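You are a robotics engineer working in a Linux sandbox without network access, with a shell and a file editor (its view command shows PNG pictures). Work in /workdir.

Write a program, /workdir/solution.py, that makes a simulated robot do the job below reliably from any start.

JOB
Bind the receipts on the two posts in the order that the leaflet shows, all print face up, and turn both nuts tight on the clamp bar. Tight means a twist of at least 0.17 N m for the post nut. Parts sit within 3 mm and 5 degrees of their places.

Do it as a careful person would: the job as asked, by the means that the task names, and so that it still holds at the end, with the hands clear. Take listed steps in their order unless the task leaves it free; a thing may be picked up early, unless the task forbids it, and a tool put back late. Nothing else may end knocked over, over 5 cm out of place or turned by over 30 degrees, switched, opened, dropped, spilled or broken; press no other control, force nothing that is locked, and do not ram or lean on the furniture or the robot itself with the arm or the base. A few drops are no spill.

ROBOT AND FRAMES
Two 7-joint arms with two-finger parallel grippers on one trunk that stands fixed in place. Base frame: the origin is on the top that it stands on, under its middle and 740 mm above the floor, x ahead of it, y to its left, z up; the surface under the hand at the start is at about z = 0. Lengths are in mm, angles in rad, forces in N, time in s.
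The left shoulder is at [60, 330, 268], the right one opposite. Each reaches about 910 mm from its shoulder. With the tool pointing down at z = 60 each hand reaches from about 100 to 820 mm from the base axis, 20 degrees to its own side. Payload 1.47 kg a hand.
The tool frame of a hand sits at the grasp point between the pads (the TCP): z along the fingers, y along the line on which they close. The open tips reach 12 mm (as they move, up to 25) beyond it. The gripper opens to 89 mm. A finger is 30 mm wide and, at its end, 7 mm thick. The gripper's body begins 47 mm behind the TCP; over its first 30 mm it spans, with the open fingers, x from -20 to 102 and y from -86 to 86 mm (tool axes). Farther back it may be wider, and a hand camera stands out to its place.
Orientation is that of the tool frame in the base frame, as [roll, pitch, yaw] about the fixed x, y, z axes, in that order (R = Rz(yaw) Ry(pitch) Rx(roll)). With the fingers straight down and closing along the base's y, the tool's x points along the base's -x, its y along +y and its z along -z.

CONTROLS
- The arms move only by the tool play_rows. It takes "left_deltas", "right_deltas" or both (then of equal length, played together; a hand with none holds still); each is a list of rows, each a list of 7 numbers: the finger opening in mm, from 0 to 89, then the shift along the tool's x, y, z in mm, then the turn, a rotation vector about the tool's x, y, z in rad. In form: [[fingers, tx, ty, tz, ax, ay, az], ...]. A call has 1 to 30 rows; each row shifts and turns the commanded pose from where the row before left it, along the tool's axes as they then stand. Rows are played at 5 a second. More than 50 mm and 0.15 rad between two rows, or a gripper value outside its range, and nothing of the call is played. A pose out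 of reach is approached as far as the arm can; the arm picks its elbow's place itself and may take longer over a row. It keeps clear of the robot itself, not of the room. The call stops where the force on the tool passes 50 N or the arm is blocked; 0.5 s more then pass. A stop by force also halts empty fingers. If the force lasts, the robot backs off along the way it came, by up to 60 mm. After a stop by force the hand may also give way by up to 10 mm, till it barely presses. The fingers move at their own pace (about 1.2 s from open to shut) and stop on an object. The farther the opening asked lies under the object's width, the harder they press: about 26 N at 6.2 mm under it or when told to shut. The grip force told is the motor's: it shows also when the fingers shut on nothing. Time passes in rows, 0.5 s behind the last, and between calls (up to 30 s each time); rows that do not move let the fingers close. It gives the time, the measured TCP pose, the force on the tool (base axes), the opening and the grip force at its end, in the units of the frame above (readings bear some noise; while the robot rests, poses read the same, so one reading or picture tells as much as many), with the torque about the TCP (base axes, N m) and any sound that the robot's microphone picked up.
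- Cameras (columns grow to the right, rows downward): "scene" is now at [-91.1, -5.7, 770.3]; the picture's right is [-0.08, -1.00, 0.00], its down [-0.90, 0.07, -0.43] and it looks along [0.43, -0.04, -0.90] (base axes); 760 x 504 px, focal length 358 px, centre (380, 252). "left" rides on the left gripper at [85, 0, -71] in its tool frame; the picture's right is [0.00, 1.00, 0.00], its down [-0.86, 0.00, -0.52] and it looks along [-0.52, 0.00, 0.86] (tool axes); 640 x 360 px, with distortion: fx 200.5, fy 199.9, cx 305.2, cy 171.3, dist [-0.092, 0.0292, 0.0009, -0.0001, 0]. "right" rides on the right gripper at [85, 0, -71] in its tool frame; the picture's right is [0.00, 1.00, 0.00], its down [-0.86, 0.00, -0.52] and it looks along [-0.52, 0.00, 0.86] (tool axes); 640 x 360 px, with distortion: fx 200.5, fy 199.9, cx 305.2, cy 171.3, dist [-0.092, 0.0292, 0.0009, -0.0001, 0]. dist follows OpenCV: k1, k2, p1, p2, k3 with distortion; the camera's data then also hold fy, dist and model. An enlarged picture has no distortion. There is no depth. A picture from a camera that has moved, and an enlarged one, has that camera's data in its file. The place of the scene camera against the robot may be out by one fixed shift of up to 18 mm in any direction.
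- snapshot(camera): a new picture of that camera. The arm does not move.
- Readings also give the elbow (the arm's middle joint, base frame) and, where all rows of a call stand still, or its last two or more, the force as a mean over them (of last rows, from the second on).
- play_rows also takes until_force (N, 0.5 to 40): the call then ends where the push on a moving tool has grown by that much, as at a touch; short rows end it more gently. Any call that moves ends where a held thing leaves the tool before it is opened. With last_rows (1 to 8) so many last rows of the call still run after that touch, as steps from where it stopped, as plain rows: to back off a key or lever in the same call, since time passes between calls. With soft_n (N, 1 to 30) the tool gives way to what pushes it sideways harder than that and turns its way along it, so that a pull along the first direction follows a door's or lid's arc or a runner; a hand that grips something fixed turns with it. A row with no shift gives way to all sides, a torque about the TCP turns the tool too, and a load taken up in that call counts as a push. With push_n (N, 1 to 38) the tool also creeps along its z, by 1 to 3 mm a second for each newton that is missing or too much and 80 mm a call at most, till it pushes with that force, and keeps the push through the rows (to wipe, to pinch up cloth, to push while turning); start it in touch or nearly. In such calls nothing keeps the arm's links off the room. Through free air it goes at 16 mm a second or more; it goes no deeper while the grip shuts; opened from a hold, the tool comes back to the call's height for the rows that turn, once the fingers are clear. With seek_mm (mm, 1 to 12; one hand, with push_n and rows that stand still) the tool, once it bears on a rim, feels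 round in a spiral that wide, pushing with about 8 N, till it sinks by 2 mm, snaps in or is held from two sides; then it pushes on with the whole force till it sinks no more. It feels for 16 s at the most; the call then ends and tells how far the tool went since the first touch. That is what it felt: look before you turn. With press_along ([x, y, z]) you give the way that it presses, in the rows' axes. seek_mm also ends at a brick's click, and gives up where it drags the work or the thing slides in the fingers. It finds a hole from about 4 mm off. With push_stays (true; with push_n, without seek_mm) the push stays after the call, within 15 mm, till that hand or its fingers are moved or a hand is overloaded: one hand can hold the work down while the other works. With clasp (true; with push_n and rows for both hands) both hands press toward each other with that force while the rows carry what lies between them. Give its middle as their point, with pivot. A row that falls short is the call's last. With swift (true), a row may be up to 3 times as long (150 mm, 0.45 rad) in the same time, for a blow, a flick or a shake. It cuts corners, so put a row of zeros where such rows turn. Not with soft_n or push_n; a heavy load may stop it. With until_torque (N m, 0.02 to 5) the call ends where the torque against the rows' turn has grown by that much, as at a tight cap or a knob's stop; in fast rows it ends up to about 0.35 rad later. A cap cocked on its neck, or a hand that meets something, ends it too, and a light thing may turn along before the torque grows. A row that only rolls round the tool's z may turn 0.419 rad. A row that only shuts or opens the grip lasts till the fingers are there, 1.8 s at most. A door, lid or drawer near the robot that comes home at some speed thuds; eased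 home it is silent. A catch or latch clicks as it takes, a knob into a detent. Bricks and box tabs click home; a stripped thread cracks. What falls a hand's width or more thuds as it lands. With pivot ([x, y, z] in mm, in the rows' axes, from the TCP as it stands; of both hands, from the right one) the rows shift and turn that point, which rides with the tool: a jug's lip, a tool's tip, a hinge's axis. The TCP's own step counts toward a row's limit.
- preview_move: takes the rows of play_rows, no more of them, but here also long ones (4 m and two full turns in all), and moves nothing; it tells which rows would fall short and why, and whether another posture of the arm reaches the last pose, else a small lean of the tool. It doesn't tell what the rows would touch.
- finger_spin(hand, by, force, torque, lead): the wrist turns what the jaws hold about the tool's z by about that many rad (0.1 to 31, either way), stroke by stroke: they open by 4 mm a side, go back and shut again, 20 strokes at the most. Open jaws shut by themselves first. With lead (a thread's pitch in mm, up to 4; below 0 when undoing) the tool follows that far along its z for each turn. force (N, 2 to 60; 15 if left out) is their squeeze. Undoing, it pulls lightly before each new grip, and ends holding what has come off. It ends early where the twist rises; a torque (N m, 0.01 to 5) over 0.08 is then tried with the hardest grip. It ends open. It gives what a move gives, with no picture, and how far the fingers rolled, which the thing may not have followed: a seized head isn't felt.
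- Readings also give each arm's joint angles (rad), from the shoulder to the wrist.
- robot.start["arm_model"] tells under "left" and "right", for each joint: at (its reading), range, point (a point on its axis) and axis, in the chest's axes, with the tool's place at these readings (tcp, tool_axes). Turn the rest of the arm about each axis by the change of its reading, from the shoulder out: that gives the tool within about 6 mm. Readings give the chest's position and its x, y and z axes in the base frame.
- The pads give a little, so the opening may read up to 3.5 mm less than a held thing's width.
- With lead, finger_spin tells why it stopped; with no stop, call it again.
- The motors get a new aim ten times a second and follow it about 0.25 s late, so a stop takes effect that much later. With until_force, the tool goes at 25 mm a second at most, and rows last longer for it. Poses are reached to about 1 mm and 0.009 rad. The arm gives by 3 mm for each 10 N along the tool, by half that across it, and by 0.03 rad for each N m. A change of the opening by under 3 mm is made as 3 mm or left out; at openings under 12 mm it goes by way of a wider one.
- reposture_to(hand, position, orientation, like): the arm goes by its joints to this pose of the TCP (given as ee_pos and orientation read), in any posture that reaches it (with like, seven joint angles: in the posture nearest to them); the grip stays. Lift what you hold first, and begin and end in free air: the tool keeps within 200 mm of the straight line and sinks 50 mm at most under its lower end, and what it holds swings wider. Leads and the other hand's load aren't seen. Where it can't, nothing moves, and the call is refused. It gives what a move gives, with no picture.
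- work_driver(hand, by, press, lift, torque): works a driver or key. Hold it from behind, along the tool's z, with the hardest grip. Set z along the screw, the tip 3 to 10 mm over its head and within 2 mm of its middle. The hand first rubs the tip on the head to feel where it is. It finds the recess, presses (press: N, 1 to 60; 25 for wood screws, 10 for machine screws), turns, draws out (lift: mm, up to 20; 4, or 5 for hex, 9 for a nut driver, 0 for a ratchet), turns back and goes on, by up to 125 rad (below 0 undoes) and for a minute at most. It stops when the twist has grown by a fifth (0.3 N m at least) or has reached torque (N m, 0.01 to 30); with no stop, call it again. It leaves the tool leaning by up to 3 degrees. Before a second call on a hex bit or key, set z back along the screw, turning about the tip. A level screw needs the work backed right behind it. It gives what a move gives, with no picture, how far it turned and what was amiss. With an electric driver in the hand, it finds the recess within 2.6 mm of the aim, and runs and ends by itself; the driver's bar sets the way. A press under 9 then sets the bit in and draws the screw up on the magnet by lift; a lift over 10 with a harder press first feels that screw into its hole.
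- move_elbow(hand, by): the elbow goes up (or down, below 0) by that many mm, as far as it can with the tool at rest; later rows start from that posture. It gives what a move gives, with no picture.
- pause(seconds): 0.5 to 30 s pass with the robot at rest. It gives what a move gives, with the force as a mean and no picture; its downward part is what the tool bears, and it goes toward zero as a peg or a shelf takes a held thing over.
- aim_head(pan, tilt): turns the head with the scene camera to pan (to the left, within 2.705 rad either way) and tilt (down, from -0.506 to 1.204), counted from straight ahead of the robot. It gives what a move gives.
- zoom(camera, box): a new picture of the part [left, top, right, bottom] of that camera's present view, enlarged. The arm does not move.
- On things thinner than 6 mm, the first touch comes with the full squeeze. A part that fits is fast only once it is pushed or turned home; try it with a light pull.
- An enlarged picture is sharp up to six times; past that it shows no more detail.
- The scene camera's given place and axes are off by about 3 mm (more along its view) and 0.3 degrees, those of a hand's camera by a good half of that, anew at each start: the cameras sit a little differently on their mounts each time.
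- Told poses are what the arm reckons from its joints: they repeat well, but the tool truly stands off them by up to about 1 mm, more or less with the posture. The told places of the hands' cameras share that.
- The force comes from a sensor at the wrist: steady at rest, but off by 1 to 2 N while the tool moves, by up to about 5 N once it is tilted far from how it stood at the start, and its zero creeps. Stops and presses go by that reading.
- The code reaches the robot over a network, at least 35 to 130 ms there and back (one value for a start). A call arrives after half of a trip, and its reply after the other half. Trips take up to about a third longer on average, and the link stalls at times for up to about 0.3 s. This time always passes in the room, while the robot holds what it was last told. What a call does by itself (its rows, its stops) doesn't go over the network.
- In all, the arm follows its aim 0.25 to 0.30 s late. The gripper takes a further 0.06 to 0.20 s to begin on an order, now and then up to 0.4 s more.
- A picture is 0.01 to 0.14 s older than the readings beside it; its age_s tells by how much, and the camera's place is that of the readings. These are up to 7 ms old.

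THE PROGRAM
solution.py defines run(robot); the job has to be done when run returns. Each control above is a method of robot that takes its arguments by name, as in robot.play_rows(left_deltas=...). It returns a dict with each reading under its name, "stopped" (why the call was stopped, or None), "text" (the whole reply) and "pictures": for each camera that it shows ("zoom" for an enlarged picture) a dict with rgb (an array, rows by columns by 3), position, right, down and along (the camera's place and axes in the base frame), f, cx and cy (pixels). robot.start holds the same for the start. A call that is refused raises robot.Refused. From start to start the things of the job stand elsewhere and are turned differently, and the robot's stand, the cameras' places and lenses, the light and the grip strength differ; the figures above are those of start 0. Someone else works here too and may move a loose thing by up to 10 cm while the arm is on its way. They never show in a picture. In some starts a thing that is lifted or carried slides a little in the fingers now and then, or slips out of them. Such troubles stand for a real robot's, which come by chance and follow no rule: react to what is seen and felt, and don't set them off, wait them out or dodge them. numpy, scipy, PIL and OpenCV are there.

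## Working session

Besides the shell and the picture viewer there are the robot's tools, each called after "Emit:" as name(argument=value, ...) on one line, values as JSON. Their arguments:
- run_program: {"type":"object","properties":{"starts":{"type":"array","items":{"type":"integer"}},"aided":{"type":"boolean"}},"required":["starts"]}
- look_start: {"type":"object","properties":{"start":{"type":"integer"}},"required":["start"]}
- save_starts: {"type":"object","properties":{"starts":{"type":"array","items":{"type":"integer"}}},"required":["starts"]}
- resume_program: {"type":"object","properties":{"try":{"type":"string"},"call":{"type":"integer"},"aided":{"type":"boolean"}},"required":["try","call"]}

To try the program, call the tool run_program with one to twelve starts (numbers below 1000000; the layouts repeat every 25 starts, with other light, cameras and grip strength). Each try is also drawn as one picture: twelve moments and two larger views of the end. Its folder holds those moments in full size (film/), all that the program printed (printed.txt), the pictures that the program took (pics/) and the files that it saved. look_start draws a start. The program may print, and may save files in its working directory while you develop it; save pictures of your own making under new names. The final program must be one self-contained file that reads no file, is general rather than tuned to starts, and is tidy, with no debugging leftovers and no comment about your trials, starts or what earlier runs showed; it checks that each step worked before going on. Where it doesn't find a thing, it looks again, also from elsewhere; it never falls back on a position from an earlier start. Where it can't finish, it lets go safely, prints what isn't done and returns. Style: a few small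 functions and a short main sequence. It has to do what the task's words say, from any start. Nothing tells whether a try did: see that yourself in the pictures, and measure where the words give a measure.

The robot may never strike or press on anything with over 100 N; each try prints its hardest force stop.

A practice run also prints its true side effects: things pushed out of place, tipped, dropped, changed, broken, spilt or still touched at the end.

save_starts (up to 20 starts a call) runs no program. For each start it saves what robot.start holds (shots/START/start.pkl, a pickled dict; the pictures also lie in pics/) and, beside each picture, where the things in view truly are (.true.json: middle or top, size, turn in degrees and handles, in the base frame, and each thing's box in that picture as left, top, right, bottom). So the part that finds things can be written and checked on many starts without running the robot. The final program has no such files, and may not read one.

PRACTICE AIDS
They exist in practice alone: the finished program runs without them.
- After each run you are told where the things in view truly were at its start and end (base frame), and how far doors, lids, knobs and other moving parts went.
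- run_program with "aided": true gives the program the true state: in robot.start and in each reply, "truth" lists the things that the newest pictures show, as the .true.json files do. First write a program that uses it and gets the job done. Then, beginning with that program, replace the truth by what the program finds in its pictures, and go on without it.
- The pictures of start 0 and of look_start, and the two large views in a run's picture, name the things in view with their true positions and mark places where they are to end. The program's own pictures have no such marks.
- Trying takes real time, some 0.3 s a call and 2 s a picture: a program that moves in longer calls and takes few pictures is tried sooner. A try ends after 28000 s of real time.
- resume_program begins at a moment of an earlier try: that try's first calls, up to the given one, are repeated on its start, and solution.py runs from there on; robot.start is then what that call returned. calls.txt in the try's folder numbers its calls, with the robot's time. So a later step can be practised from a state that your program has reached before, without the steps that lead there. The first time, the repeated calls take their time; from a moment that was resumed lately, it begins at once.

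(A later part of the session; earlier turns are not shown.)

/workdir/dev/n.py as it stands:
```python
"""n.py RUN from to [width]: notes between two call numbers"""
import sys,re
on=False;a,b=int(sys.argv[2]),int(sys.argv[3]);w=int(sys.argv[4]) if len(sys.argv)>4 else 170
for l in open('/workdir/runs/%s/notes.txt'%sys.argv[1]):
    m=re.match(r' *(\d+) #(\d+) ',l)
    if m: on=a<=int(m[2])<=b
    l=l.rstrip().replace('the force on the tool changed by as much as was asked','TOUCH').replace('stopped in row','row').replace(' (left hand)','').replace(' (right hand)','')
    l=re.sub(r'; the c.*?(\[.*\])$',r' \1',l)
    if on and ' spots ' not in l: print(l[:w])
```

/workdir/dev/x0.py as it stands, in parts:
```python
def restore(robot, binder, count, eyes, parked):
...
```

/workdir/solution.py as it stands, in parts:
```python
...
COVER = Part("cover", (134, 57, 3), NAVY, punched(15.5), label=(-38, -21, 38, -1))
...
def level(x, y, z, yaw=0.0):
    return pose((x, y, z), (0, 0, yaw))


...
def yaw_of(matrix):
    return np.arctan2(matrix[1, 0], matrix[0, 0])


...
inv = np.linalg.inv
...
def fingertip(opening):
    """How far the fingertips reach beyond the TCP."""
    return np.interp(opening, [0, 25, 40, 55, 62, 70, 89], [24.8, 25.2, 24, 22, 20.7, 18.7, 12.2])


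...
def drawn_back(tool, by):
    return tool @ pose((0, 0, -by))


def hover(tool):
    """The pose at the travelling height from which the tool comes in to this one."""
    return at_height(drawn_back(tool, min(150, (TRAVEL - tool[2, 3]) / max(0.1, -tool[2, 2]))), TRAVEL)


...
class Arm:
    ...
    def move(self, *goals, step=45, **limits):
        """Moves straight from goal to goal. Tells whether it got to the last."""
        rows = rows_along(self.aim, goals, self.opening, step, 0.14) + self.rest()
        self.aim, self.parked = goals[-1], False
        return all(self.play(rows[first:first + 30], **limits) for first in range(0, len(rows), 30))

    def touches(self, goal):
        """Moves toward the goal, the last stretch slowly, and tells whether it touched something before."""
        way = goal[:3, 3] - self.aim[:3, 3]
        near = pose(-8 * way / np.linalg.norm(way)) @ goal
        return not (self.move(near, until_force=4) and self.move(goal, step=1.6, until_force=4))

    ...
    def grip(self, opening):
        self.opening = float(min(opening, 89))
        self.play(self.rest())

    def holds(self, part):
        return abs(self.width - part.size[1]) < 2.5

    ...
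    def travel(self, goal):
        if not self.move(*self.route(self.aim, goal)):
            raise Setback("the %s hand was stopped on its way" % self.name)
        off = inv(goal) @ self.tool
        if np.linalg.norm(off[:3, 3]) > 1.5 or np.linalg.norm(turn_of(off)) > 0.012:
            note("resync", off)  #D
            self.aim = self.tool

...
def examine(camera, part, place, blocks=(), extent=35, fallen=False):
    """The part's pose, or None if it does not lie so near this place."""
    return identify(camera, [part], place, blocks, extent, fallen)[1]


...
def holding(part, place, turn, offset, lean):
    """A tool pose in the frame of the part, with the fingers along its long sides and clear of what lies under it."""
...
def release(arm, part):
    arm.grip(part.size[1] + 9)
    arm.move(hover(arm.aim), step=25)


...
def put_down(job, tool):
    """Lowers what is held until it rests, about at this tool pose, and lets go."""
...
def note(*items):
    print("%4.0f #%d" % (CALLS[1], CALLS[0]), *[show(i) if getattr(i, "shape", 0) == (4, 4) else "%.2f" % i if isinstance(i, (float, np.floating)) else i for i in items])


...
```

```bash
cd /workdir && sed -n 400,800p src/d_job.py
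```

```text
    if not arm.holds(part):
        raise Setback("the %s slipped out" % part.name)
    return arm


def fetch(job, part, onward):
    """Finds the part and lifts it. If it lies badly for that, it is put right instead, which counts as a setback."""
    fallen = job.setbacks > 0
    for lie, place in sightings(job, lies(part), part.size[2] + 12 * part.thin, fallen):
        try:
            if (fallen or lie != part) and not job.is_bound(part, place):
                lie, place = identify(visit(job, place), lies(part), raised(place, part.size[2] - lie.size[2]), fallen=fallen)
            if place is None or job.is_bound(part, place):
                continue
            if lie == part:
                with contextlib.suppress(OutOfReach):
                    return pick(job, part, place, onward)
            set_aside(job, lie, place)
        except NotFound:
            continue
        except (OutOfReach, NoGrip):
            if not fallen:
                raise
            drag(job, lie, place)
        raise Setback("the %s had to be put right first" % part.name)
    raise NotFound("the %s is not to be seen" % part.name)


def put_down(job, tool):
    """Lowers what is held until it rests, about at this tool pose, and lets go."""
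    arm, part, _ = job.held
    arm.move(raised(drawn_back(tool, 20), 20))
    if arm.move(raised(tool, 10), until_force=4):
        arm.touches(raised(tool, -2))
    release(arm, part)
    job.held = None


def set_aside(job, part, place=None):
    """Lays the part on a free spot and returns that. One that has fallen over is set down slanted, so that it falls back."""
    turns = (0, 4) if part.lie == "flat" and not part.nut else (0, 4, 2, 6, 1, 3, 5, 7)
    spots = [spot @ level(0, 0, 0, turn * np.pi / 4) for spot in free_spots(job, part) for turn in turns]

    def paths(arm, hold):
        tool = tipped(part, hold)
        tools = [at_height(spot, -lowest(part, tool @ inv(hold))) @ tool for spot in spots]
        return [[raised(hover(tool), max(0, tool[2, 3] - 35)), tool] for tool in tools if abs(arm.twist(tool)) < 2.8
                and 215 < wrist_reach(arm, tool) < 700 and awkwardness(job, arm, part, tool) < 3 and not near_wall(hover(tool))][:6]

    arm = fetch(job, part, paths) if place is None else pick(job, part, place, paths)
    above, tool = reachable(arm, paths(arm, arm.hold))[0]
    arm.move(at_height(arm.aim, above[2, 3]))
    arm.travel(above)
    put_down(job, tool)
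    return tool @ inv(arm.hold)


def drag(job, part, place):
    """Presses a fingertip on the part and slides it off the binder and toward bare wood, to lie flat and clear."""
    def merit(way):
        return job.at_binder(place) * way @ away / np.linalg.norm(way) / np.linalg.norm(away) - np.linalg.norm(way) / 300

    beside = apply(inv(job.binder), place[:3, 3])
    away = (place[:3, 3] - apply(job.binder, (np.clip(beside[0], -45, 45), 0, 0)))[:2]
    ways = [spot[:2, 3] - place[:2, 3] + 1e-3 for spot in free_spots(job, part)]
    way = max([*ways, 400 * away / np.linalg.norm(away)], key=merit)
    way *= np.clip(np.linalg.norm(way), 50, 100) / np.linalg.norm(way)
    inner = np.maximum(0, np.array(part.size[:2]) / 2 - 14) * job.chance.choice((0.3, 1, 1))
    point = level(*apply(place, (*np.clip(200 * (way @ place[:2, :2]) / np.linalg.norm(way), -inner, inner), 0)))
    arm, grasp = choose(job, FINGERTIP, point, lambda _, hold: [[level(*way, 0) @ point @ hold]])
    tool = point @ holding(FINGERTIP, point, *grasp)
    arm.opening = 0
    arm.travel(hover(tool))
    arm.move(drawn_back(tool, 40))
    arm.move(drawn_back(tool, -15), step=2.5, until_force=3)
    note("drag", part.name, place, way, "short", -(inv(tool) @ arm.tool)[2, 3])  #D
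    arm.play(arm.rest(4), **arm.pressing(4))
    arm.move(level(*way, 0) @ arm.aim, step=6, **arm.pressing(4))
    note("dragged", arm.tool)  #D
    arm.lift()


def make_room(job):
    """Moves the empty binder to where both hands get at it."""
    if min(np.linalg.norm(job.binder[:2, 3] - arm.base) for arm in job.arms) < ELBOW_ROOM:
        job.binder = set_aside(job, BACK)


def reachable(arm, paths):
    paths = [path for path in paths if arm.reaches(path)]
    if not paths:
        raise Setback("the %s hand cannot get there with what it holds" % arm.name)
    return paths


def recover(job):
    """Puts back what is held and clears the hands away."""
    if job.held and job.held[0].holds(job.held[1]):
        arm, _, tool = job.held
        arm.lift()
        arm.move(*arm.route(arm.aim, hover(tool)))
        put_down(job, tool)
    job.held = None
    for arm in job.arms:
        if not arm.parked:
            arm.grip(arm.width + 10)
            arm.park()


# ---------------------------------------------------------------- binding

def ways_to(job, part, seat):
    """Gives, for a hand and a hold, the paths from a viewpoint to the seat."""
    def paths(arm, hold):
        goals = [job.binder @ same @ hold for same in symmetric(part, seat)]
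        goals = [goal for goal in goals if abs(arm.twist(goal)) < 2.95 and (part != NUT or tilt_of(goal) < 0.2)
                 and wrist_reach(arm, goal) > 200 and not bumps(job, part, goal)]
        goals = sorted(goals, key=lambda goal: abs(arm.twist(goal)))[:3]
        return [[view, at_height(goal, TRAVEL), goal] for goal in goals
                for view in sorted((viewpoint(goal, 1), viewpoint(goal, -1)), key=lambda view: np.linalg.norm((view - arm.aim)[:2, 3]))
                if view[0, 3] < 480]
    return paths


def check_hold(arm, part):
    """Measures how the part sits in the hand. Returns how far it has swung there."""
    guess = arm.carried()
    picture = arm.look(space_round(part, guess, 12))
    place, shares = fit(picture, part, guess, (3, 0.03) if part == NUT else (6, 0.15), arm.blocks())
    note("in hand", np.array(shares), inv(guess) @ place, keep("held", picture, part=part, place=place, guess=guess, blocks=arm.blocks(), tool=arm.tool))  #D
    if shares[0] < GOOD or not arm.holds(part):
        raise Setback("the %s is not in the hand as it should be" % part.name)
    arm.hold = inv(place) @ arm.tool
    return np.linalg.norm(turn_of(inv(guess) @ place))


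def line_up(job, arm, part, seat, attempt):
    """Measures the posts and the held part, and brings its holes just over them. Returns the tool's goal, or None."""
    paths = reachable(arm, ways_to(job, part, seat)(arm, arm.hold))
    view, _, goal = paths[attempt % len(paths)]
    seat, expected = inv(job.binder) @ goal @ inv(arm.hold), job.binder
    arm.travel(view)
    check_hold(arm, part)
    if not sight_binder(job, arm, expected, job.stack, [as_block(part, arm.carried())]):
        arm.travel(raised(view, 110) @ pose((60, 0, 0)))
        sight_binder(job, arm, expected, job.stack, [as_block(part, arm.carried())], 130)
        return None
    if np.linalg.norm(apply(job.binder, POSTS) - apply(expected, POSTS), axis=1).max() > 45:
        return None
    job.binder = pinpoint(arm, replace(BACK, load=job.blocks()), job.binder, [as_block(part, arm.carried())])
    above = raised(job.binder @ seat @ arm.hold, POSTS[0, 2] + 14 + part.size[2] - seat[2, 3])
    arm.move(at_height(above, max(TRAVEL, above[2, 3])), above)
    check_hold(arm, part)
    arm.hold = inv(pinpoint(arm, part, arm.carried(), ())) @ arm.tool
    return job.binder @ seat @ arm.hold


def engage(job, arm, part, goal):
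    """Eases a thin sheet just onto the posts. Tells whether both went through, for one that does not swings the sheet."""
    depth = job.binder[2, 3] + POSTS[0, 2] - 6 + part.size[2] + (goal - goal @ inv(arm.hold))[2, 3]
    arm.sink(at_height(goal, depth))
    note("engage: left", arm.tool[2, 3] - depth)  #D
    if arm.tool[2, 3] > depth + 2:
        arm.move(at_height(arm.aim, depth), step=2, until_force=6)
        note("eased: left", arm.tool[2, 3] - depth)  #D
    return check_hold(arm, part) < 0.07 and arm.tool[2, 3] < depth + 3


def lower(arm, part, goal):
    """Slides the part down the posts, feeling for the way where it catches. Tells whether it may be let go."""
    goal = raised(goal, {BAR: -0.7, COVER: 1.5, NUT: 6}.get(part, 6 if part.thin else 0))

    def caught():
        return arm.tool[2, 3] > goal[2, 3] + 1.9 and arm.holds(part)

    arm.sink(goal)
    note("lower: left", arm.tool[2, 3] - goal[2, 3])  #D
    for _ in range(0 if arm.stretched else 2):
        if caught():
            arm.move(at_height(arm.aim, goal[2, 3]), step=4, until_force=7)
            note("pushed: left", arm.tool[2, 3] - goal[2, 3])  #D
        if caught():
            arm.play(arm.rest(3), seek_mm=2, **arm.pressing(6))
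            note("sought: left", arm.tool[2, 3] - goal[2, 3])  #D
    return not caught()


def thread(job, part, seat):
    """Fetches the part and puts it on the posts. Returns the hand, which still holds it."""
    arm = fetch(job, part, ways_to(job, part, seat))
    for attempt in range(7):
        goal = line_up(job, arm, part, seat, attempt)
        if goal is not None and (not part.thin or attempt > 3 or engage(job, arm, part, goal)):
            if lower(arm, part, goal) or arm.carried()[2, 3] < 60:
                return arm
        arm.lift()
    raise Setback("the %s does not go onto the posts" % part.name)


def threaded(part, seat):
    """The part as it looks with the posts through its holes."""
    return replace(part, label=(), load=() if part == NUT else moved(inv(seat), POST_BLOCKS))


def on_posts(job, part, seat):
    """The part's pose if it is on the posts, at whatever height."""
    arm = visit(job, job.binder)
    if not sight_binder(job, arm, job.binder, job.stack + [(part, seat)]):
        return None
    home = job.binder @ seat
    if lies_at(arm.look(space_round(part, home, 20)), threaded(part, seat), home, arm.blocks()):
        return home
    place = examine(arm, threaded(part, seat), home)
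    if place is None:
        return None
    off = inv(home) @ facing(place, home)
    note("on posts", part.name, off)  #D
    square = part == NUT or abs(yaw_of(off)) < 0.08
    return home @ off if square and np.abs(off[:2, 3]).max() < 6 and off[2, 3] > -4 else None


def regrip(job, part, place):
    """Takes hold of a part that is on the posts, a nut with the fingers straight down. Returns the hand."""
    return grasp_at(job, part, place, lambda _, hold: [] if part == NUT and tilt_of(hold) > 0.1 else [[hover(place @ hold)]])


def bind(job, part, seat):
    """Puts the part on the posts and checks that it lies in its seat."""
    def seated():
        return place is not None and place[2, 3] < (job.binder @ seat)[2, 3] + 3.3

    place = on_posts(job, part, seat) if job.setbacks else None
    if part == NUT or not seated():
        if place is None:
            arm = thread(job, part, seat)
        else:
            arm = regrip(job, threaded(part, seat), place)
            lower(arm, part, at_height(place, (job.binder @ seat)[2, 3]) @ arm.hold)
        job.held = None
        if part == NUT:
            run_down(arm, (job.binder @ seat)[2, 3])
        release(arm, part)
        place = on_posts(job, part, seat)
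        if not seated():
            raise Setback("the %s does not lie in its seat" % part.name)
    job.stack.append((part, seat))


# ---------------------------------------------------------------- tightening

TIGHT = 0.21        # N m, with some margin
FACET = np.pi / 4   # the fingers grip a nut best on its flats, which lie this far apart
WRIST = 2.7         # how far the last joint is turned either way


def wind_back(arm, centre, facets):
    """Opens, goes back to the centre, winds the wrist back and grips the nut again. Returns the torque's zero."""
    arm.grip(37)
    arm.aim = arm.tool
    arm.move(level(*centre, yaw_of(arm.tool)) @ DOWN)
    arm.roll(-FACET * facets)
    zero = arm.torque
    arm.grip(15)
    if not arm.holds(NUT):
        raise Setback("the nut is not between the fingers")
    return zero


def run_down(arm, top):
    """Spins the gripped nut, whose top is to end at this height, in long strokes until it is snug."""
    for stroke in range(16):
        if stroke or arm.wrist > 1:
            wind_back(arm, (*arm.tool[:2, 3], top - 9.5 + fingertip(NUT.size[1])), int((WRIST + arm.wrist) / FACET))
        free = arm.roll(WRIST - arm.wrist, push_n=5, until_torque=0.1)
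        note("  run", arm.tool, "w", arm.width, "wrist", arm.wrist)  #D
        if not free:
            return
    raise Setback("the nut does not get snug")


def stances(job, seat):
    """Ways for one hand to turn this nut while the other blocks the far end of the stack, the plainest first.

    Each gives the blocking hand with its path, and the turning hand with its pose in the middle of a stroke.
    """
    nut, found = job.binder @ seat, []
    far_end = job.binder @ level(-6, 0, 38, np.pi * (seat[0, 3] > 0)) @ level(48, -WAD_SIZE[1] / 2, 0)
    for (blocker, turner), swing, lean, roll in itertools.product(
            itertools.permutations(job.arms), (0, 0.5, 1, 1.5), (0.4, 0.7), (-np.pi / 2, np.pi / 2)):
        slant = level(0, -15 * np.cos(swing) - 6 * np.sin(swing), 0, -swing) @ pose(turn=(0, lean, 0)) @ level(0, 0, 0, roll)
        beside, against = (drawn_back(far_end @ level(0, -gap, 0) @ slant @ DOWN, fingertip(0)) for gap in (12, 0))
        wrist = drawn_back(against, 270)
        grips = [level(*nut[:3, 3], turner.bearing(nut) + twist) @ holding(NUT, nut, 0, 0, 0) for twist in (-1.4, 0, 1.4)]
        grip = min(grips, key=lambda tool: tool[:2, 0] @ (wrist - nut)[:2, 3])
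        reaches = np.array([np.linalg.norm(at[:2, 3] - arm.base) for arm, at in ((blocker, wrist), (turner, nut))])
        crowding = max(0, against[:2, 0] @ (nut - against)[:2, 3])
        if abs(blocker.twist(against)) < 2.7 and reaches.min() > 190 and wrist[0, 3] < 540:
            cost = np.maximum(reaches, 330).sum() + 2 * crowding + 20 * abs(blocker.twist(against)) - 150 * lean
            found.append((cost, blocker, [at_height(beside, TRAVEL), beside, against], turner, grip))
    return [stance[1:] for stance in sorted(found, key=lambda stance: stance[0])]


def block(job, seat):
    """Sets one hand against the stack, so that it cannot turn along with this nut. Returns the stance."""
    job.park()
    for blocker, path, turner, grip in stances(job, seat)[len(job.tried):]:
        strokes = [grip @ pose(turn=(0, 0, way * FACET)) for way in (-1, 1)]
        job.tried.append(path)
        if reach_together({blocker: path, turner: [hover(grip), *strokes]}):
            note("stance", blocker.name, path[2], grip)  #D
            blocker.opening = 0
            blocker.travel(path[0])
            if not blocker.move(path[1], until_force=5):
                raise Setback("something is in the way beside the binder")
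            blocker.move(path[2], step=5, until_force=3)
            return blocker, path, turner, grip
    job.tried = []
    raise Setback("the hands cannot both get at the binder")


def turn_tight(arm):
    """Turns the gripped nut in short steps until its twist, read at rest, has twice been tight.

    Returns how far it turned before the first of these readings.
    """
    centre, tight = arm.tool[:3, 3], []
    for step in range(120):
        if step % 8 == 0:
            zero = wind_back(arm, centre, 2 if step else 1)
        arm.roll(FACET / 4)
        note("  turn", arm.tool, "w", arm.width, "twist", arm.torque - zero, "wrist", arm.wrist, "turned", (step + 1) * FACET / 4)  #D
        if arm.torque - zero > TIGHT and arm.holds(NUT):
            tight.append(step * FACET / 4)
        if len(tight) == 2:
            return tight[0]
    raise Setback("the nut does not get tight")


def tighten(job, seat):
    """Tightens a nut that is down. Returns how far it turned."""
    if not sight_binder(job, visit(job, job.binder), job.binder, job.stack):
        raise Setback("the binder has moved")
    blocker, path, arm, grip = block(job, seat)
    arm.opening = 89
    arm.travel(hover(grip))
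    place = examine(arm, NUT, job.binder @ seat)
    if place is None or not take(arm, NUT, level(*place[:2, 3], grip[2, 3], yaw_of(grip)) @ DOWN):
        raise Setback("the nut could not be gripped")
    turned = turn_tight(arm)
    release(arm, NUT)
    blocker.move(path[1])
    arm.park()
    return turned


def tighten_both(job):
    """Each nut eases the other as it squeezes the stack, so they are tightened in turn until one stays put."""
    for count, (_, seat) in enumerate(job.stack[-2:] * 4):
        if insist(job, tighten, seat) < 1.2 and count > 0:
            return
    raise Setback("the nuts keep turning")


# ---------------------------------------------------------------- the job

def insist(job, step, *arguments):
    """Does a step, and after a setback clears up, looks for the binder and begins it anew."""
    job.tried = []
    for job.setbacks in range(12):
        try:
            if job.setbacks and step is not find_binder:
                find_binder(job)
            return step(job, *arguments)
        except Setback as setback:
            print("Setback:", setback)
            trouble = setback
            recover(job)
    raise trouble


def run(robot):
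    job = Job(robot)
    try:
        for arm in job.arms:
            calibrate(arm)
        insist(job, find_binder)
        insist(job, make_room)
        insist(job, set_aside, COVER)       # it may lie on parts that go on before it
        for part in LEAFLET_ORDER:
            insist(job, bind, part, job.seat(part))
        for post in range(2):
            insist(job, bind, NUT, job.seat(NUT, post))
        tighten_both(job)
        print("Done: the receipts are bound and both nuts are tight.")
    except (Setback, robot.Refused) as trouble:
        missing = [part.name for part in (*LEAFLET_ORDER, NUT, NUT)[len(job.stack):]]
        print("Not done: %s. Still to do: %s." % (trouble, ", ".join(missing + ["the last tightening"])))
    recover(job)
```

```bash
cd /workdir && cat src/b_see.py; cat src/z_debug.py; cat dev/x0.py
```

```text
# ---------------------------------------------------------------- seeing

GOOD = 0.5      # share of a part's edges that has to be found
FALLEN = [*itertools.product((5, 20, 40, 60, 80), [(0, 0, 0)]),     # heights and tilts at which a part may land
          *itertools.product((18, 35, 60), [(0.5, 0, 0), (-0.5, 0, 0), (1.1, 0, 0), (-1.1, 0, 0), (0, 0.4, 0), (0, -0.4, 0)])]
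TRIED = []  #D


def project(picture, points):
    rays = points - picture["position"]
    depth = np.maximum(rays @ picture["along"], 1.0)
    return np.stack([picture["f"] * (rays @ picture["right"]) / depth + picture["cx"] - 0.5,
                     picture["f"] * (rays @ picture["down"]) / depth + picture["cy"] - 0.5], -1)


def sample(image, pixels):
    """Colours at these pixels; NaN outside the picture."""
    return cv2.remap(image, pixels.astype(np.float32), None, cv2.INTER_LINEAR, borderValue=(np.nan,) * 3)


def tint(rgb):
    red, green, blue = np.moveaxis(np.log(rgb + 4.0), -1, 0)
    return np.stack([red - green, blue - green, (red + green + blue) / 3], -1)


def wood_tint(picture):
    """The tint of the wooden top, which stands for the camera's colour cast and exposure."""
    tints = tint(picture["rgb"][::3, ::3]).reshape(-1, 3)
    wooden = (np.abs(tints[:, :2] - (0.18, -0.31)) < 0.17).all(1)
    return np.median(tints[wooden], 0) if wooden.sum() > 200 else np.array([0.18, -0.31, 4.45])


def likeness(picture, rgb, part):
    """How well each colour suits the part, from 0 to 1. Vivid colours and black shift most with the light."""
    off = tint(rgb) - picture["wood"] - part.colour
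    slack = 0.075 + 0.16 * np.hypot(part.colour[0] + 0.19, part.colour[1] - 0.31) + 0.04 * part.nut
    far = (off[..., 0] ** 2 + off[..., 1] ** 2) / slack ** 2 + ((off[..., 2] + 0.1) / (1.4 * part.shade)) ** 2
    return np.nan_to_num(1 / (1 + (far / 2) ** 2))


def box_corners(left, bottom, right, top):
    return np.array([[left, bottom], [right, bottom], [right, top], [left, top]], float)


def circle(x, y, radius, count):
    angles = np.arange(count) * 2 * np.pi / count
    return np.c_[x + radius * np.cos(angles), y + radius * np.sin(angles)]


def outline(part, margin=0):
    x, y = np.array(part.size[:2]) / 2 + margin
    if part.nut:
        return circle(0, 0, NUT_RINGS[0][0] + margin, 32)
    corners = box_corners(-x, -y, x, y)
    if part.tab is None:
        return corners
    return np.insert(corners, 2, box_corners(x, part.tab - 6.9, x + 14, part.tab + 6.9), axis=0)


def space_round(part, place, margin):
    """Points that span the part and a margin round it."""
    rim = outline(part, margin)
    return apply(place, np.c_[rim, np.zeros(len(rim))])


def line(start, end, spacing):
    """Rows of point and tangent along a straight edge."""
    start, way = np.array(start, float), np.subtract(end, start)
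    length = np.linalg.norm(way)
    count = max(1, int(length / spacing)) if length > 0.5 else 0
    return np.array([[*(start + way * (i + 0.5) / count), *way / length] for i in range(count)]).reshape(-1, 6)


def contour(corners, eye, top=0, foot=0):
    """The edges of a counterclockwise polygon at the height top, but at foot where the eye sees its wall."""
    edges = []
    for start, end in zip(corners, np.roll(corners, -1, 0)):
        z = foot if (eye[:2] - start) @ (end[1] - start[1], start[0] - end[0]) > 0 else top
        edges.append(line((*start, z), (*end, z), 3.5))
    return np.vstack(edges)


def grazed(edges, eye, radius):
    """Moves edges from the core of a rounded shape out to where the eye's rays graze it."""
    outward = np.cross(edges[:, 3:], eye - edges[:, :3])
    return np.c_[edges[:, :3] + radius * outward / np.linalg.norm(outward, axis=1, keepdims=True), edges[:, 3:]]


def finger_edges():
    """The outline of the wide open fingers as their camera sees it, in the tool frame."""
    spans = np.array([[(15, 52.1, -4), (15, 52.1, 9)], [(13.3, 50, 12.2), (13.3, 47.4, 12.2)],
                      [(8, 44.4, 10.2), (-12, 44.4, 10.2)], [(-14.3, 44.4, 8), (-14.3, 44.4, -20)]])
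    return np.vstack([line(*ends, 0.8) for ends in (*spans, *spans[:, ::-1] * (1, -1, 1))])


def nut_edges(part, eye):
    """The outline of a nut that has fallen over, and its hole if the eye sees one. On edge, its boss points along -x."""
    lie = pose((5.5, 0, -12.5), (0, np.pi / 2, 0)) if part == NUT_ON_EDGE else pose((0, 0, -16), (np.pi, 0, 0))
    *rings, top, bottom = (apply(lie, np.c_[circle(0, 0, radius, 32), np.full(32, z)])
                           for radius, z in (*NUT_RINGS, (2.85, 0), (2.85, -16)))
    points, sight = np.vstack(rings), eye / np.linalg.norm(eye)
    across = np.cross((0, 1, 0.01), sight)
    flat = (points - eye) @ np.c_[across, np.cross(sight, across)] / ((eye - points) @ sight)[:, None]
    hull = cv2.convexHull(1000 * flat.astype(np.float32), returnPoints=False)[:, 0]
    groups = [(0, line(points[a], points[b], 2)) for a, b in zip(hull, np.roll(hull, -1)) if (a < 64) == (b < 64)]
    for hole, facing in ((top, lie[:3, 2]), (bottom, -lie[:3, 2])):
        if facing @ sight > 0.25:
            groups += [(1, line(start, end, 1)) for start, end in zip(hole[::2], np.roll(hole[::2], 1, 0))]
    return groups


def flanks(tip, eye, length, spacing):
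    """The sides of the thread below a post's tip."""
    ends = tip - (0, 0, length), tip - (0, 0, 2.5)
    return np.vstack([grazed(line(*ends[::way], spacing), eye, 2.5) for way in (1, -1)])


def visible_edges(part, eye):
    """The part's edges as the eye sees them: rows of point, tangent and group (0 outline, 1 holes or posts, 2 label)."""
    if part == FINGERS:
        return np.pad(finger_edges(), ((0, 0), (0, 1)))
    if part in (NUT_ON_EDGE, NUT_FACE_DOWN):
        return np.vstack([np.c_[edges, np.full(len(edges), group)] for group, edges in nut_edges(part, eye)])
    radius = part.rounding
    groups = [(0, grazed(contour(outline(part, -radius), eye, -radius, radius - part.wall), eye, radius))]
    groups += [(1, contour(circle(*hole, 16)[::-1], eye, 0, -part.size[2] * part.thin)) for hole in part.holes]
    if part.label:
        groups.append((2, contour(box_corners(*part.label), eye)))
    if part == BAR_ON_EDGE and abs(eye[1]) > 0.3 * np.linalg.norm(eye):
        flank = pose((0, np.copysign(4.5, eye[1]), -9), (np.pi / 2, 0, 0))
        rims = [apply(flank, np.c_[circle(*hole, 16), np.zeros(16)]) for hole in BAR.holes]
        groups += [(1, line(*ends, 2)) for rim in rims for ends in zip(rim, np.roll(rim, 1, 0))]
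    if part == BACK:
        groups += [(1, flanks(tip, eye, 15, 1)) for tip in POSTS]
    return np.vstack([np.c_[edges, np.full(len(edges), group)] for group, edges in groups])


def as_block(part, place):
    """A block is a pose with the low and the high corner of a box."""
    rim = outline(part, 1)
    return place, (*rim.min(0), -part.size[2] - 0.5), (*rim.max(0), 0.3)


def moved(by, blocks):
    return tuple((by @ place, low, high) for place, low, high in blocks)


def hidden(points, eye, blocks):
    """Which points lie behind any of the blocks."""
    mask = np.zeros(len(points), bool)
    for place, low, high in blocks:
        start = apply(inv(place), eye)
        rays = apply(inv(place), points) - start + 1e-9
        crossings = np.sort([(np.array(low) - start) / rays, (np.array(high) - start) / rays], 0)
        enter, leave = crossings[0].max(1), crossings[1].min(1)
        mask |= (enter < leave) & (enter < 1) & (leave > 0)
    return mask


def edges_in_view(picture, part, place, blocks):
    edges = visible_edges(part, apply(inv(place), picture["position"]))
    points = apply(place, edges[:, :3])
    pixels = project(picture, points)
    framed = ((pixels > 8) & (pixels + 8 < picture["rgb"].shape[1::-1])).all(1)
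    return edges[framed & ~hidden(points, picture["position"], [*blocks, *moved(place, part.load)])]


def edge_offsets(picture, part, place, edges, reach):
    """For each edge point: how far off (px) the picture's edge lies, within about reach mm, and how clear it is."""
    rims = np.c_[edges[:, :2], np.where((edges[:, 2] == -part.wall) & (part.wall > 10), 0, edges[:, 2])]
    pixels, along, rims = (project(picture, apply(place, p)) for p in (edges[:, :3], edges[:, :3] + edges[:, 3:6], rims))
    along = (along - pixels) / (np.linalg.norm(along - pixels, axis=1, keepdims=True) + 1e-9)
    outward = along[:, ::-1] * (-1, 1)
    span = max(1.5, reach * picture["f"] / np.linalg.norm(place[:3, 3] - picture["position"]))
    steps = np.arange(-int(1.5 * span) - 5, int(1.5 * span) + 5.1, 0.5)
    across = pixels[:, None] + steps[:, None] * outward[:, None]
    colours = np.mean([sample(picture["smooth"], across + shift * along[:, None]) for shift in (-1, 0, 1)], 0)
    change = np.nan_to_num(np.linalg.norm(colours[:, 8:-4] - colours[:, 4:-8], axis=2))
    steps, to_rim = steps[6:-6], ((rims - pixels) * outward).sum(1, keepdims=True)
    steps = np.where(abs(steps - to_rim) < abs(steps), steps - to_rim, steps)     # a wall shows by its rim or its foot
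    own = likeness(picture, colours, part)
    border = np.where(edges[:, 6:] == 0, 0.15 + own[:, 1:-11] * (1.2 - own[:, 11:-1]), 1)
    peaks = (change >= np.roll(change, 1, 1)) & (change >= np.roll(change, -1, 1))
    merit = (peaks * np.sqrt(change) * border * np.exp(-0.5 * (steps / span) ** 2))[:, 1:-1]
    best, rows = merit.argmax(1) + 1, np.arange(len(edges))
    before, at, after = (change[rows, best + i] for i in (-1, 0, 1))
    offsets = steps[rows, best] + 0.25 * (before - after) / np.minimum(before - 2 * at + after, -1e-6)
    return outward, offsets, np.clip((at - 4) / 8, 0, 1) * (merit.max(1) > 0), span


def fit(picture, part, guess, slack, blocks=(), within=7):
    """Refines a pose until the part's edges lie on the picture's, which are sought within so many mm of them.

    slack tells how far its height and tilt may be off. Returns the pose and, for each group of edges in view,
    the share that was found; the outline comes first. Of two holes or posts, the clearer one counts.
    """
    place = guess
    prior = np.diag(1 / np.array([30, 30, slack[0], slack[1], slack[1], 0.5]))
    for reach in np.minimum(within, (7, 5, 3.5, 2.5, 2.5, 1.5, 1.5, 1, 0.7, 0.7)):
        edges = edges_in_view(picture, part, place, blocks)
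        if len(edges) < 25:
            return place, [0.0]
        outward, offsets, clarity, span = edge_offsets(picture, part, place, edges, reach)
        pixels = project(picture, apply(place, edges[:, :3]))
        slopes = np.stack([((project(picture, apply(place @ pose(d[:3], d[3:]), edges[:, :3])) - pixels)
                            * outward).sum(1) for d in np.eye(6) * 1e-3], 1) * 1e3
        drift = inv(guess) @ place
        drift, step = np.r_[drift[:3, 3], turn_of(drift)], np.zeros(6)
        for scale in (span, span / 2, span / 3, span / 4):
            weights = clarity / (1 + ((offsets - slopes @ step) / scale) ** 2) ** 2 / scale ** 2 / 4
            step = np.linalg.solve(slopes.T * weights @ slopes + prior ** 2,
                                   slopes.T @ (weights * offsets) - prior ** 2 @ drift)
        place = place @ pose(step[:3], step[3:])
    found = clarity * (np.abs(offsets - slopes @ step) < 0.7 * span)
    groups, ends = edges[:, 6], np.where((edges[:, 6] == 1) & (not part.nut), edges[:, 0] > 0, 0)
    shares = [[found[(groups == group) & (ends == end)] for end in (0, 1)] for group in np.unique(groups)]
    return place, [max(each.sum() / max(len(each), 8) for each in share) for share in shares]


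def find_mark(picture, part, place, mark):
    """Where, in the part's frame, an enlarged picture shows this hole or post tip, and how clearly.

    The flat end of a post is even in colour. The holes of a thin sheet are bevelled, and their lower rims show.
    """
    eye = apply(inv(place), picture["position"])
    if part == BACK:
        rim = contour(circle(*mark[:2], 1.5, 16), eye, mark[2], mark[2])
    else:
        rim = contour(circle(*mark[:2], 3.25, 32)[::-1], eye, *part.thin * np.array([-0.35, 0.35 - part.size[2]]))
    edges = np.vstack([rim, flanks(mark, eye, 7.5, 0.6)]) if part == BACK else rim
    shifts = np.stack(np.meshgrid(*[np.arange(-5, 5, 0.07)] * 2, 0), -1).reshape(-1, 1, 3)
    pixels = project(picture, apply(place, edges[:, :3] + shifts))
    along = np.subtract(*(project(picture, apply(place, edges[:, :3] + way * edges[:, 3:])) for way in (0.1, -0.1)))
    lengths = np.linalg.norm(along, axis=1, keepdims=True)
    outward = along[:, ::-1] * (-1, 1) / lengths * lengths.max()
    own, other = (sample(picture["smooth"], pixels + way * outward) for way in (-1, 1))
    end = own[:, :len(rim)]
    step, stray = (np.linalg.norm(change, axis=2) for change in (own - other, end - end.mean(1, keepdims=True)))
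    scores = np.nan_to_num((step / (step + 12)).mean(1) - 0.7 * (part == BACK) * (stray / (stray + 12)).mean(1))
    return mark + shifts[scores.argmax(), 0], scores.max()


def patches(picture, part, plane, extent, count):
    """Poses in the plane, within extent (x, y) of its origin, of the patches most like the part in colour and shape."""
    cell = 2.0
    length, width, thickness = part.size
    xs, ys = (np.arange(-half - length / 2, half + length / 2, cell) for half in extent)
    grid = np.stack([*np.meshgrid(xs, ys), np.full((len(ys), len(xs)), -thickness / 2)], -1)
    like = likeness(picture, sample(picture["smooth"], project(picture, apply(plane, grid))), part).astype(np.float32)
    u, v = np.meshgrid(*[np.arange(-int(length / 3) - 4, int(length / 3) + 5) * cell] * 2)
    angles = [0] if part.nut else np.radians(np.arange(-88, 90, 4))
    scores = []
    for angle in angles:
        x, y = u * np.cos(angle) + v * np.sin(angle), v * np.cos(angle) - u * np.sin(angle)
        out = np.hypot(x, y) - length / 2 if part.nut else np.maximum(abs(x) - length / 2, abs(y) - width / 2)
        rim, ring = (out < 0) & (out > -14), (out > 2) & (out < 10)
        scores.append(cv2.filter2D(like, -1, rim / rim.sum() - 0.8 * ring / ring.sum(), borderType=cv2.BORDER_CONSTANT))
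    score, turn = np.max(scores, 0), np.argmax(scores, 0)
    for _ in range(count):
        at = np.unravel_index(score.argmax(), score.shape)
        if score[at] < 0.25:
            return
        yield plane @ level(*grid[at][:2], 0, angles[turn[at]])
        score[np.linalg.norm(grid - grid[at], axis=2) < max(width / 2, 25)] = 0


def coloured(picture, part, place, blocks):
    """Whether the rim of the part's top has its colour, as far as it is in view."""
    corners = outline(replace(part, tab=None), -3)
    points = apply(place, contour(corners, np.zeros(3))[:, :3])
    points = points[~hidden(points, picture["position"], blocks)]
    return len(points) > 0 and likeness(picture, sample(picture["smooth"], project(picture, points[None])), part).mean() > 0.25


def along_ray(picture, place, z):
    """The pose at this height that lies behind the same pixel."""
    ray = picture["position"] - place[:3, 3]
    return pose(ray * (z - place[2, 3]) / ray[2]) @ place


def printed(picture, place, blocks):
    """Whether a sheet shows print: marks away from its edges and holes that are darker or lighter than the rest."""
    points = apply(place, np.stack(np.meshgrid(np.arange(-55, 55, 0.5), np.arange(-23, 9, 0.5), 0), -1)[:, :, 0])
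    light = np.nan_to_num(tint(sample(picture["smooth"], project(picture, points)))[..., 2]).astype(np.float32)
    seen = (light > 0) & ~hidden(points.reshape(-1, 3), picture["position"], blocks).reshape(light.shape)
    marks = np.maximum(*(cv2.morphologyEx(light, kind, np.ones((9, 9))) for kind in (cv2.MORPH_TOPHAT, cv2.MORPH_BLACKHAT)))
    return (seen & (marks > 0.25)).sum() > 0.03 * seen.sum()


def looks_right(picture, part, place, blocks):
    blocks = [*blocks, *moved(place, part.load)]
    if part.sheet and printed(picture, place, blocks) != (part.lie == "flat"):
        return False
    return coloured(picture, part, place, blocks)


def lies_at(picture, part, place, blocks):
    """Whether the part is seen just at this pose."""
    found, shares = fit(picture, part, place, (1, 0.003), blocks, within=1.5)
    note("lies at", part.name, np.array(shares), inv(place) @ found, keep("seat", picture, part=part, place=place, blocks=blocks))  #D
    return min(shares) > 0.7 and np.linalg.norm((found - place)[:3, 3]) < 3 and looks_right(picture, part, found, blocks)


def detect(picture, part, plane, extent, blocks, fallen=False):
    """How well the part is seen at or near the plane's origin, and its pose. A freer fit has to be clearly better."""
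    slacks = ((0.3, 0.003), (10, 0.003)) if part.nut else ((10, 0.003), (10, 0.15))
    turns = 12 if part == NUT_ON_EDGE else 2 if part.sheet or part == BACK else 1
    shifts = [(0, 0)] + list(circle(0, 0, 4.5, 4)) * (part == NUT)
    guesses = [patch @ level(*shift, 0, 2 * np.pi * i / turns)
               for patch in patches(picture, part, plane, extent, 2) for i in range(turns) for shift in shifts] + [plane]
    if fallen:
        part, slacks = replace(part, label=()), slacks[1:]
        guesses = [along_ray(picture, guess, z) @ pose(turn=tilt) for guess in guesses for z, tilt in FALLEN
                   if not (tilt[0] and not part.sheet or tilt[1] and part.nut)]
    plain = part in (BAR_ON_EDGE, NUT_ON_EDGE, NUT_FACE_DOWN) or fallen and part == BAR     # and so easily mistaken
    best = GOOD + 0.2 * plain, None
    for guess, (rank, slack) in itertools.product(guesses, enumerate(slacks)):
        place, shares = fit(picture, part, guess, slack, blocks)
        TRIED.append((min(shares), place))  #D
        quality = min(shares) - 0.08 * rank - 0.1 * fallen
        another = part.nut and abs(place[2, 3] - guess[2, 3]) > 30
        if quality > best[0] and not another and looks_right(picture, part, place, blocks):
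            best = quality, place
    return (GOOD, None) if best[1] is None else best


def develop(picture, wood):
    return dict(picture, wood=wood, smooth=cv2.GaussianBlur(picture["rgb"].astype(np.float32), (0, 0), 0.7))


def box_round(lens, points):
    """The box, in a camera's whole picture, that takes in these points."""
    flat = (project(lens, points) - (lens["cx"], lens["cy"])) / lens["f"]
    square, (k1, k2, *_) = np.minimum((flat ** 2).sum(1, keepdims=True), 3), lens.get("dist", (0, 0))
    pixels = flat * (1 + k1 * square + k2 * square ** 2) * lens["f"] + (lens["cx"], lens["cy"])
    size = np.array(lens["rgb"].shape[1::-1])
    return np.r_[np.clip(pixels.min(0) - 8, 0, size - 60), np.clip(pixels.max(0) + 8, 60, size)].astype(int).tolist()


import pickle, time
np.set_printoptions(precision=2, suppress=True, linewidth=200)
LOG, CALLS = [], [0, 0.0]


def show(place):
    return "[%.1f %.1f %.1f y%.1f t%.1f]" % (*place[:3, 3], np.degrees(yaw_of(place)), np.degrees(tilt_of(place)))


OUT = open("notes.txt", "w", buffering=1)
plain_print = print


def print(*items):
    plain_print(*items, file=OUT)
    if not str(items[0]).split()[0].isdigit() and items[0] != "bound":
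        plain_print(*items)


def note(*items):
    print("%4.0f #%d" % (CALLS[1], CALLS[0]), *[show(i) if getattr(i, "shape", 0) == (4, 4) else "%.2f" % i if isinstance(i, (float, np.floating)) else i for i in items])


def keep(tag, picture, **more):
    if "part" in more:
        more["part"] = dict(more["part"].__dict__)
    LOG.append(dict(tag=tag, t=CALLS[1], picture={k: v for k, v in picture.items() if k != "smooth"}, **more))
    return len(LOG) - 1


def tell(arm, reply, done):
    lines = [l for l in reply["text"].splitlines() if not l.startswith(("left_", "right_", "time", "chest", "head", "left joints", "right joints", "stopped", "picture", "stops so far"))]
    if not done or lines:
        note("  !", arm.name, arm.tool, "w", arm.width, "F", reply[arm.name + "_ft_force"], (reply["stopped"] or "")[:90], str(lines)[:220])


def tried():
    best = sorted(TRIED, key=lambda t: -t[0])[:2]
    del TRIED[:]
    return ["%.2f %s" % (q, show(p)) for q, p in best]


def peek(arm, part, goal):
    arm.sink(goal)
    place = arm.carried()
    mark = max(np.array(part.holes) * (1, 1, 0), key=lambda m: apply(inv(arm.hold), m)[0])
    keep("peek", arm.look(space_round(FINGERTIP, place @ level(*mark), 8)), part=part, place=place, mark=mark)


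class Spy:
    def __init__(self, robot):
        self.robot = robot

    def __getattr__(self, name):
        thing = getattr(self.robot, name)
        if name in ("start", "Refused"):
            return thing

        def call(**arguments):
            reply = thing(**arguments)
            CALLS[0] += 1
            CALLS[1] = reply.get("time", CALLS[1])
            return reply
        return call


plain_run = run


def run(robot):
    began = time.process_time()
    try:
        plain_run(Spy(robot))
    finally:
        pickle.dump(LOG, open("log.pkl", "wb"))
        print("end: robot time %.0f, calls %d, cpu %.0f" % (CALLS[1], CALLS[0], time.process_time() - began))
def restore(robot, binder, count, eyes, parked):
    job = Job.__new__(Job)
    robot.start = dict(robot.start, pictures={n: robot.snapshot(camera=n)["pictures"][n] for n in ("left", "right")})
    job.robot = robot
    job.arms = [Arm(robot, "right"), Arm(robot, "left")]
    job.head, job.stack, job.binder = Head(robot), [], binder
    job.held, job.tried, job.setbacks, job.chance = None, [], 0, np.random.default_rng(0)
    for arm, eye, p in zip(job.arms, eyes, parked):
        arm.eye, arm.parked, arm.wood = np.array(eye), p, np.array([0.18, -0.31, 4.45]) if p else arm.wood
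        arm.opening = 89 if arm.width > 85 else arm.width - 7
    for part in LEAFLET_ORDER[:count]:
        job.stack.append((part, job.seat(part)))
    for post in range(count - 10):
        job.stack.append((NUT, job.seat(NUT, post)))
    return job


def say(arm, reply):
    arm.read(reply)
    note(arm.tool, "w", arm.width, "G", reply[arm.name + "_grasp_force"], "F", reply[arm.name + "_ft_force"], "T", reply[arm.name + "_wrist_torque"], "wr", arm.wrist, "|", (reply["stopped"] or "")[:60], "|",
         [l[:70] for l in reply["text"].splitlines() if not l.startswith(("left_", "right_", "time", "chest", "head", "left joints", "right joints", "stopped"))])
    return reply


def rollx(arm, by, pace=0.4, still=2, **limits):
    count = int(abs(by) / pace) + 1
    rows = [[arm.opening, 0, 0, 0, 0, 0, by / count]] * count + arm.rest(still)
    arm.aim = arm.aim @ pose(turn=(0, 0, by))
    reply = say(arm, arm.robot.play_rows(**{arm.name + "_deltas": rows}, **limits))
    if reply["stopped"] or "push_n" in limits:
        arm.aim = arm.tool
    return reply
```

```bash
cd /workdir && ls runs | tail -14; ls runs/052_start259; sed -n 405,430p runs/052_start259/calls.txt | cut -c1-260; python dev/n.py 052_start259 405 430 260
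```

```text
051_start223
051_start224
052_start250
052_start253
052_start254
052_start255
052_start257
052_start259
052_start260
052_start264
052_start267
052_start268
052_start270
052_start271
calls.txt
film
film.png
log.pkl
notes.txt
pics
printed.txt
solution.py
405 465.4 s zoom
406 465.9 s zoom
407 466.2 s zoom
408 470.2 s play_rows
409 471.2 s reposture_to
410 471.4 s zoom
411 472.0 s zoom
412 473.1 s preview_move
413 473.2 s preview_move
414 477.2 s play_rows
415 477.3 s zoom
416 479.1 s play_rows
417 483.2 s play_rows
418 485.2 s play_rows
419 486.4 s play_rows
420 488.1 s play_rows
421 488.8 s play_rows
422 490.0 s play_rows
423 490.7 s preview_move
424 491.3 s preview_move
425 496.1 s play_rows
426 496.3 s zoom
427 496.4 s zoom
428 497.0 s zoom
429 497.3 s zoom
430 497.5 s zoom
 465 #405 examine purple divider flat 0.89 [292.0 -45.8 68.5 y-91.5 t4.1] [] 121
 465 #406 posts [1.   0.96] 0.96 [290.7 -52.2 10.0 y-91.3 t0.0] 122
 465 #407 lies at purple divider [0.74] [-0.9 -0.2 0.4 y-0.0 t0.0] 123
 471 #410 survey cover 124
 471 #411 examine cover flat 1.00 [167.7 -6.2 -6.6 y67.8 t0.1] [] 125
 471 #413 choose right [0.   0.   0.25] 0.85
 477 #415 examine cover flat 0.98 [170.7 -13.4 3.4 y68.0 t0.0] [] 126
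 485 #418   ! right [168.7 -18.3 22.5 y68.3 t14.3] w 67.20 F [-0.4, -2.5, 4.6] row 5: TOUCH; the  []
 488 #420   ! right [169.0 -16.4 26.7 y68.0 t12.8] w 56.80 F [1.5, 0.6, 1.3] row 1: the force on the tool passed its limit at 132 N (the readin []
 488 #420 take cover [168.7 -18.4 25.1 y68.0 t14.3] short -0.36 [ 2.29 -0.48 -1.07] width 56.80
 489 #421   ! right [167.8 -14.7 27.9 y68.7 t13.2] w 56.80 F [-1.9, 4.1, 2.5] row 1: the force on the tool passed its limit at 101 N (the readin []
 490 #422   ! right [168.1 -16.8 28.4 y69.1 t12.7] w 56.80 F [-1.4, 4.8, 3.3] row 1: the force on the tool passed its limit at 107 N (the readin []
 496 #425 resync [3.4 -1.9 5.0 y0.1 t1.2]
 496 #426 in hand [1.  1.  0.9] [0.1 0.5 1.9 y-0.1 t0.5] 127
 496 #427 examine purple divider flat 0.91 [292.1 -45.8 68.9 y-91.3 t4.3] [] 128
 496 #428 posts [1.   0.87] 0.87 [291.6 -52.1 8.7 y-91.4 t0.0] 129
 496 #429 pinpoint binder back [-1.43  0.6   0.  ] 0.70 130
 496 #430 pinpoint binder back [-0.24  0.6   0.  ] 0.70 131
 496 #430 pinpointed binder back 0.9853 [-0.2 -1.1 2.2 y0.0 t0.0]
```

```bash
cd /workdir && cat build.py && cat > dev/x1.py <<'EOF'


def trial(job, arm, place, lean, gap, turn_to=None, empty=False):
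    part = COVER
    arm.opening = 89
    arm.travel(hover(place @ holding(part, place, 0, 0, lean)))
    seen = examine(arm, part, place)
    if seen is None:
        note("not seen"); return place
    place = level(*seen[:2, 3], 3, yaw_of(seen))
    tool = place @ holding(part, place, 0, 0, lean)
    arm.opening = part.size[1] + 10
    growth = fingertip(part.size[1]) - fingertip(arm.opening)
    arm.move(drawn_back(tool, 60))
    touched = arm.touches(drawn_back(tool, -growth - 3))
    short = growth - (inv(tool) @ arm.tool)[2, 3]
    ready = drawn_back(tool, short + gap)
    if not arm.move(ready):
        arm.move(ready)
    arm.grip(part.size[1] - 7)
    note("TRIAL yaw %.0f lean %.2f gap %.1f" % (np.degrees(yaw_of(place)), lean, gap), "short", short, arm.tool, "w", arm.width)
    if not arm.holds(part):
        release(arm, part)
        return place
    arm.hold = inv(place) @ arm.aim
    arm.move(drawn_back(arm.aim, 25), step=12)
    if turn_to is not None:
        place = level(*place[:3, 3], np.radians(turn_to))
    job.held = arm, part, None
    note("  lifted w", arm.width)
    put_down(job, place @ arm.hold)
    return place


def plain_run(robot):
    job = restore(robot, level(292, -46, 9, np.radians(-91)), 8, [[86.63, -0.21, -71.26], [85.16, -2.64, -71.73]], [False, True])
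    arm = job.arms[0]
    place = level(170.7, -13.4, 3, np.radians(68))
    for gap in (-0.5, -0.5, -0.5, -0.5, 0.3, 0.3, 0.3, 0.3, 0.8, 0.8, 0.8, 0.8, 1.3, 1.3, 1.3, 1.8, 1.8):
        place = trial(job, arm, place, 0.25, gap, 68)
EOF
python build.py dev/x0.py dev/x1.py && tail -30 solution.py | head -8; grep -n "^def plain_run\|^plain_run\|^def run" solution.py
```

```text
import sys,re
"""build.py [final | extra.py]"""
arg=sys.argv[1:] 
text=''.join(open('/workdir/src/'+f).read() for f in('a_head.py','b_see.py','c_move.py','d_job.py'))
if arg==['final']:
    text=''.join(l for l in text.splitlines(True) if not l.rstrip().endswith('#D'))
else:
    text+=''.join('\n\n'+open(a).read() for a in arg)+open('/workdir/src/z_debug.py').read()
compile(text,'solution.py','exec')
open('/workdir/solution.py','w').write(text);print(len(text.splitlines()),'lines')
1645 lines
    keep("peek", arm.look(space_round(FINGERTIP, place @ level(*mark), 8)), part=part, place=place, mark=mark)


class Spy:
    def __init__(self, robot):
        self.robot = robot

    def __getattr__(self, name):
1362:def run_down(arm, top):
1474:def run(robot):
1562:def plain_run(robot):
1636:plain_run = run
1639:def run(robot):
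```

```bash
cd /workdir && sed -i 's/^def plain_run(robot)/def run(robot)/' dev/x1.py && python build.py dev/x0.py dev/x1.py && grep -n "^def run(" solution.py
```

```text
1645 lines
1474:def run(robot):
1562:def run(robot):
1639:def run(robot):
```

Emit:
resume_program(try="052_start259", call=415)

```text
start 259: the program ran to its end; ended at 851 s after 236 calls; force stops 4, the hardest at 118 N; side effects: none; picture: runs/053_start259/film.png
truly, at the start (base frame, mm): binder back middle [290.0, -52.0, 44.0], turned -91.0 degrees; receipt wad middle [387.0, 183.0, 6.0], turned 84.0 degrees; tab divider middle [276.0, -278.0, 13.0], turned -87.0 degrees; receipt wad middle [167.0, 142.0, 6.0], turned 95.0 degrees; tab divider middle [446.0, -270.0, 13.0], turned -87.0 degrees; receipt wad middle [477.0, 160.0, 6.0], turned -89.0 degrees; tab divider middle [191.0, -282.0, 13.0], turned -87.0 degrees; receipt wad middle [272.0, 228.0, 6.0], turned 112.0 degrees; tab divider middle [361.0, -274.0, 13.0], turned -87.0 degrees; binder cover middle [277.0, 236.0, 14.0], turned 61.0 degrees; clamp bar middle [451.0, 60.0, 5.0], turned -8.0 degrees; post nut middle [283.0, 69.0, 8.0], turned -39.0 degrees; post nut middle [157.0, -131.0, 8.0], turned -55.0 degrees; divider rest middle [319.0, -269.0, 6.0], turned -87.0 degrees; cover rest middle [475.0, -40.0, 6.0], turned -90.0 degrees; leaflet middle [629.0, -40.0, 133.0], turned -90.0 degrees
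truly, at the end (base frame, mm): binder back middle [290.0, -52.0, 44.0], turned -91.0 degrees; receipt wad middle [291.0, -46.0, 15.0], turned -91.0 degrees; tab divider middle [291.0, -53.0, 22.0], turned -91.0 degrees; receipt wad middle [290.0, -46.0, 29.0], turned -91.0 degrees; tab divider middle [290.0, -53.0, 35.0], turned -92.0 degrees; receipt wad middle [290.0, -47.0, 42.0], turned -91.0 degrees; tab divider middle [290.0, -53.0, 49.0], turned -92.0 degrees; receipt wad middle [290.0, -46.0, 56.0], turned -92.0 degrees; tab divider middle [291.0, -53.0, 67.0], turned -92.0 degrees; binder cover middle [177.0, -31.0, 2.0], turned 68.0 degrees; clamp bar middle [451.0, 60.0, 5.0], turned -8.0 degrees; post nut middle [283.0, 69.0, 8.0], turned -39.0 degrees; post nut middle [157.0, -131.0, 8.0], turned -55.0 degrees; ribbon cassette middle [230.0, 480.0, 16.0], turned -90.0 degrees; divider rest middle [319.0, -269.0, 6.0], turned -87.0 degrees; thumb nut middle [230.0, 395.0, 8.0], turned -90.0 degrees
end: robot time 851, calls 236, cpu 10
```

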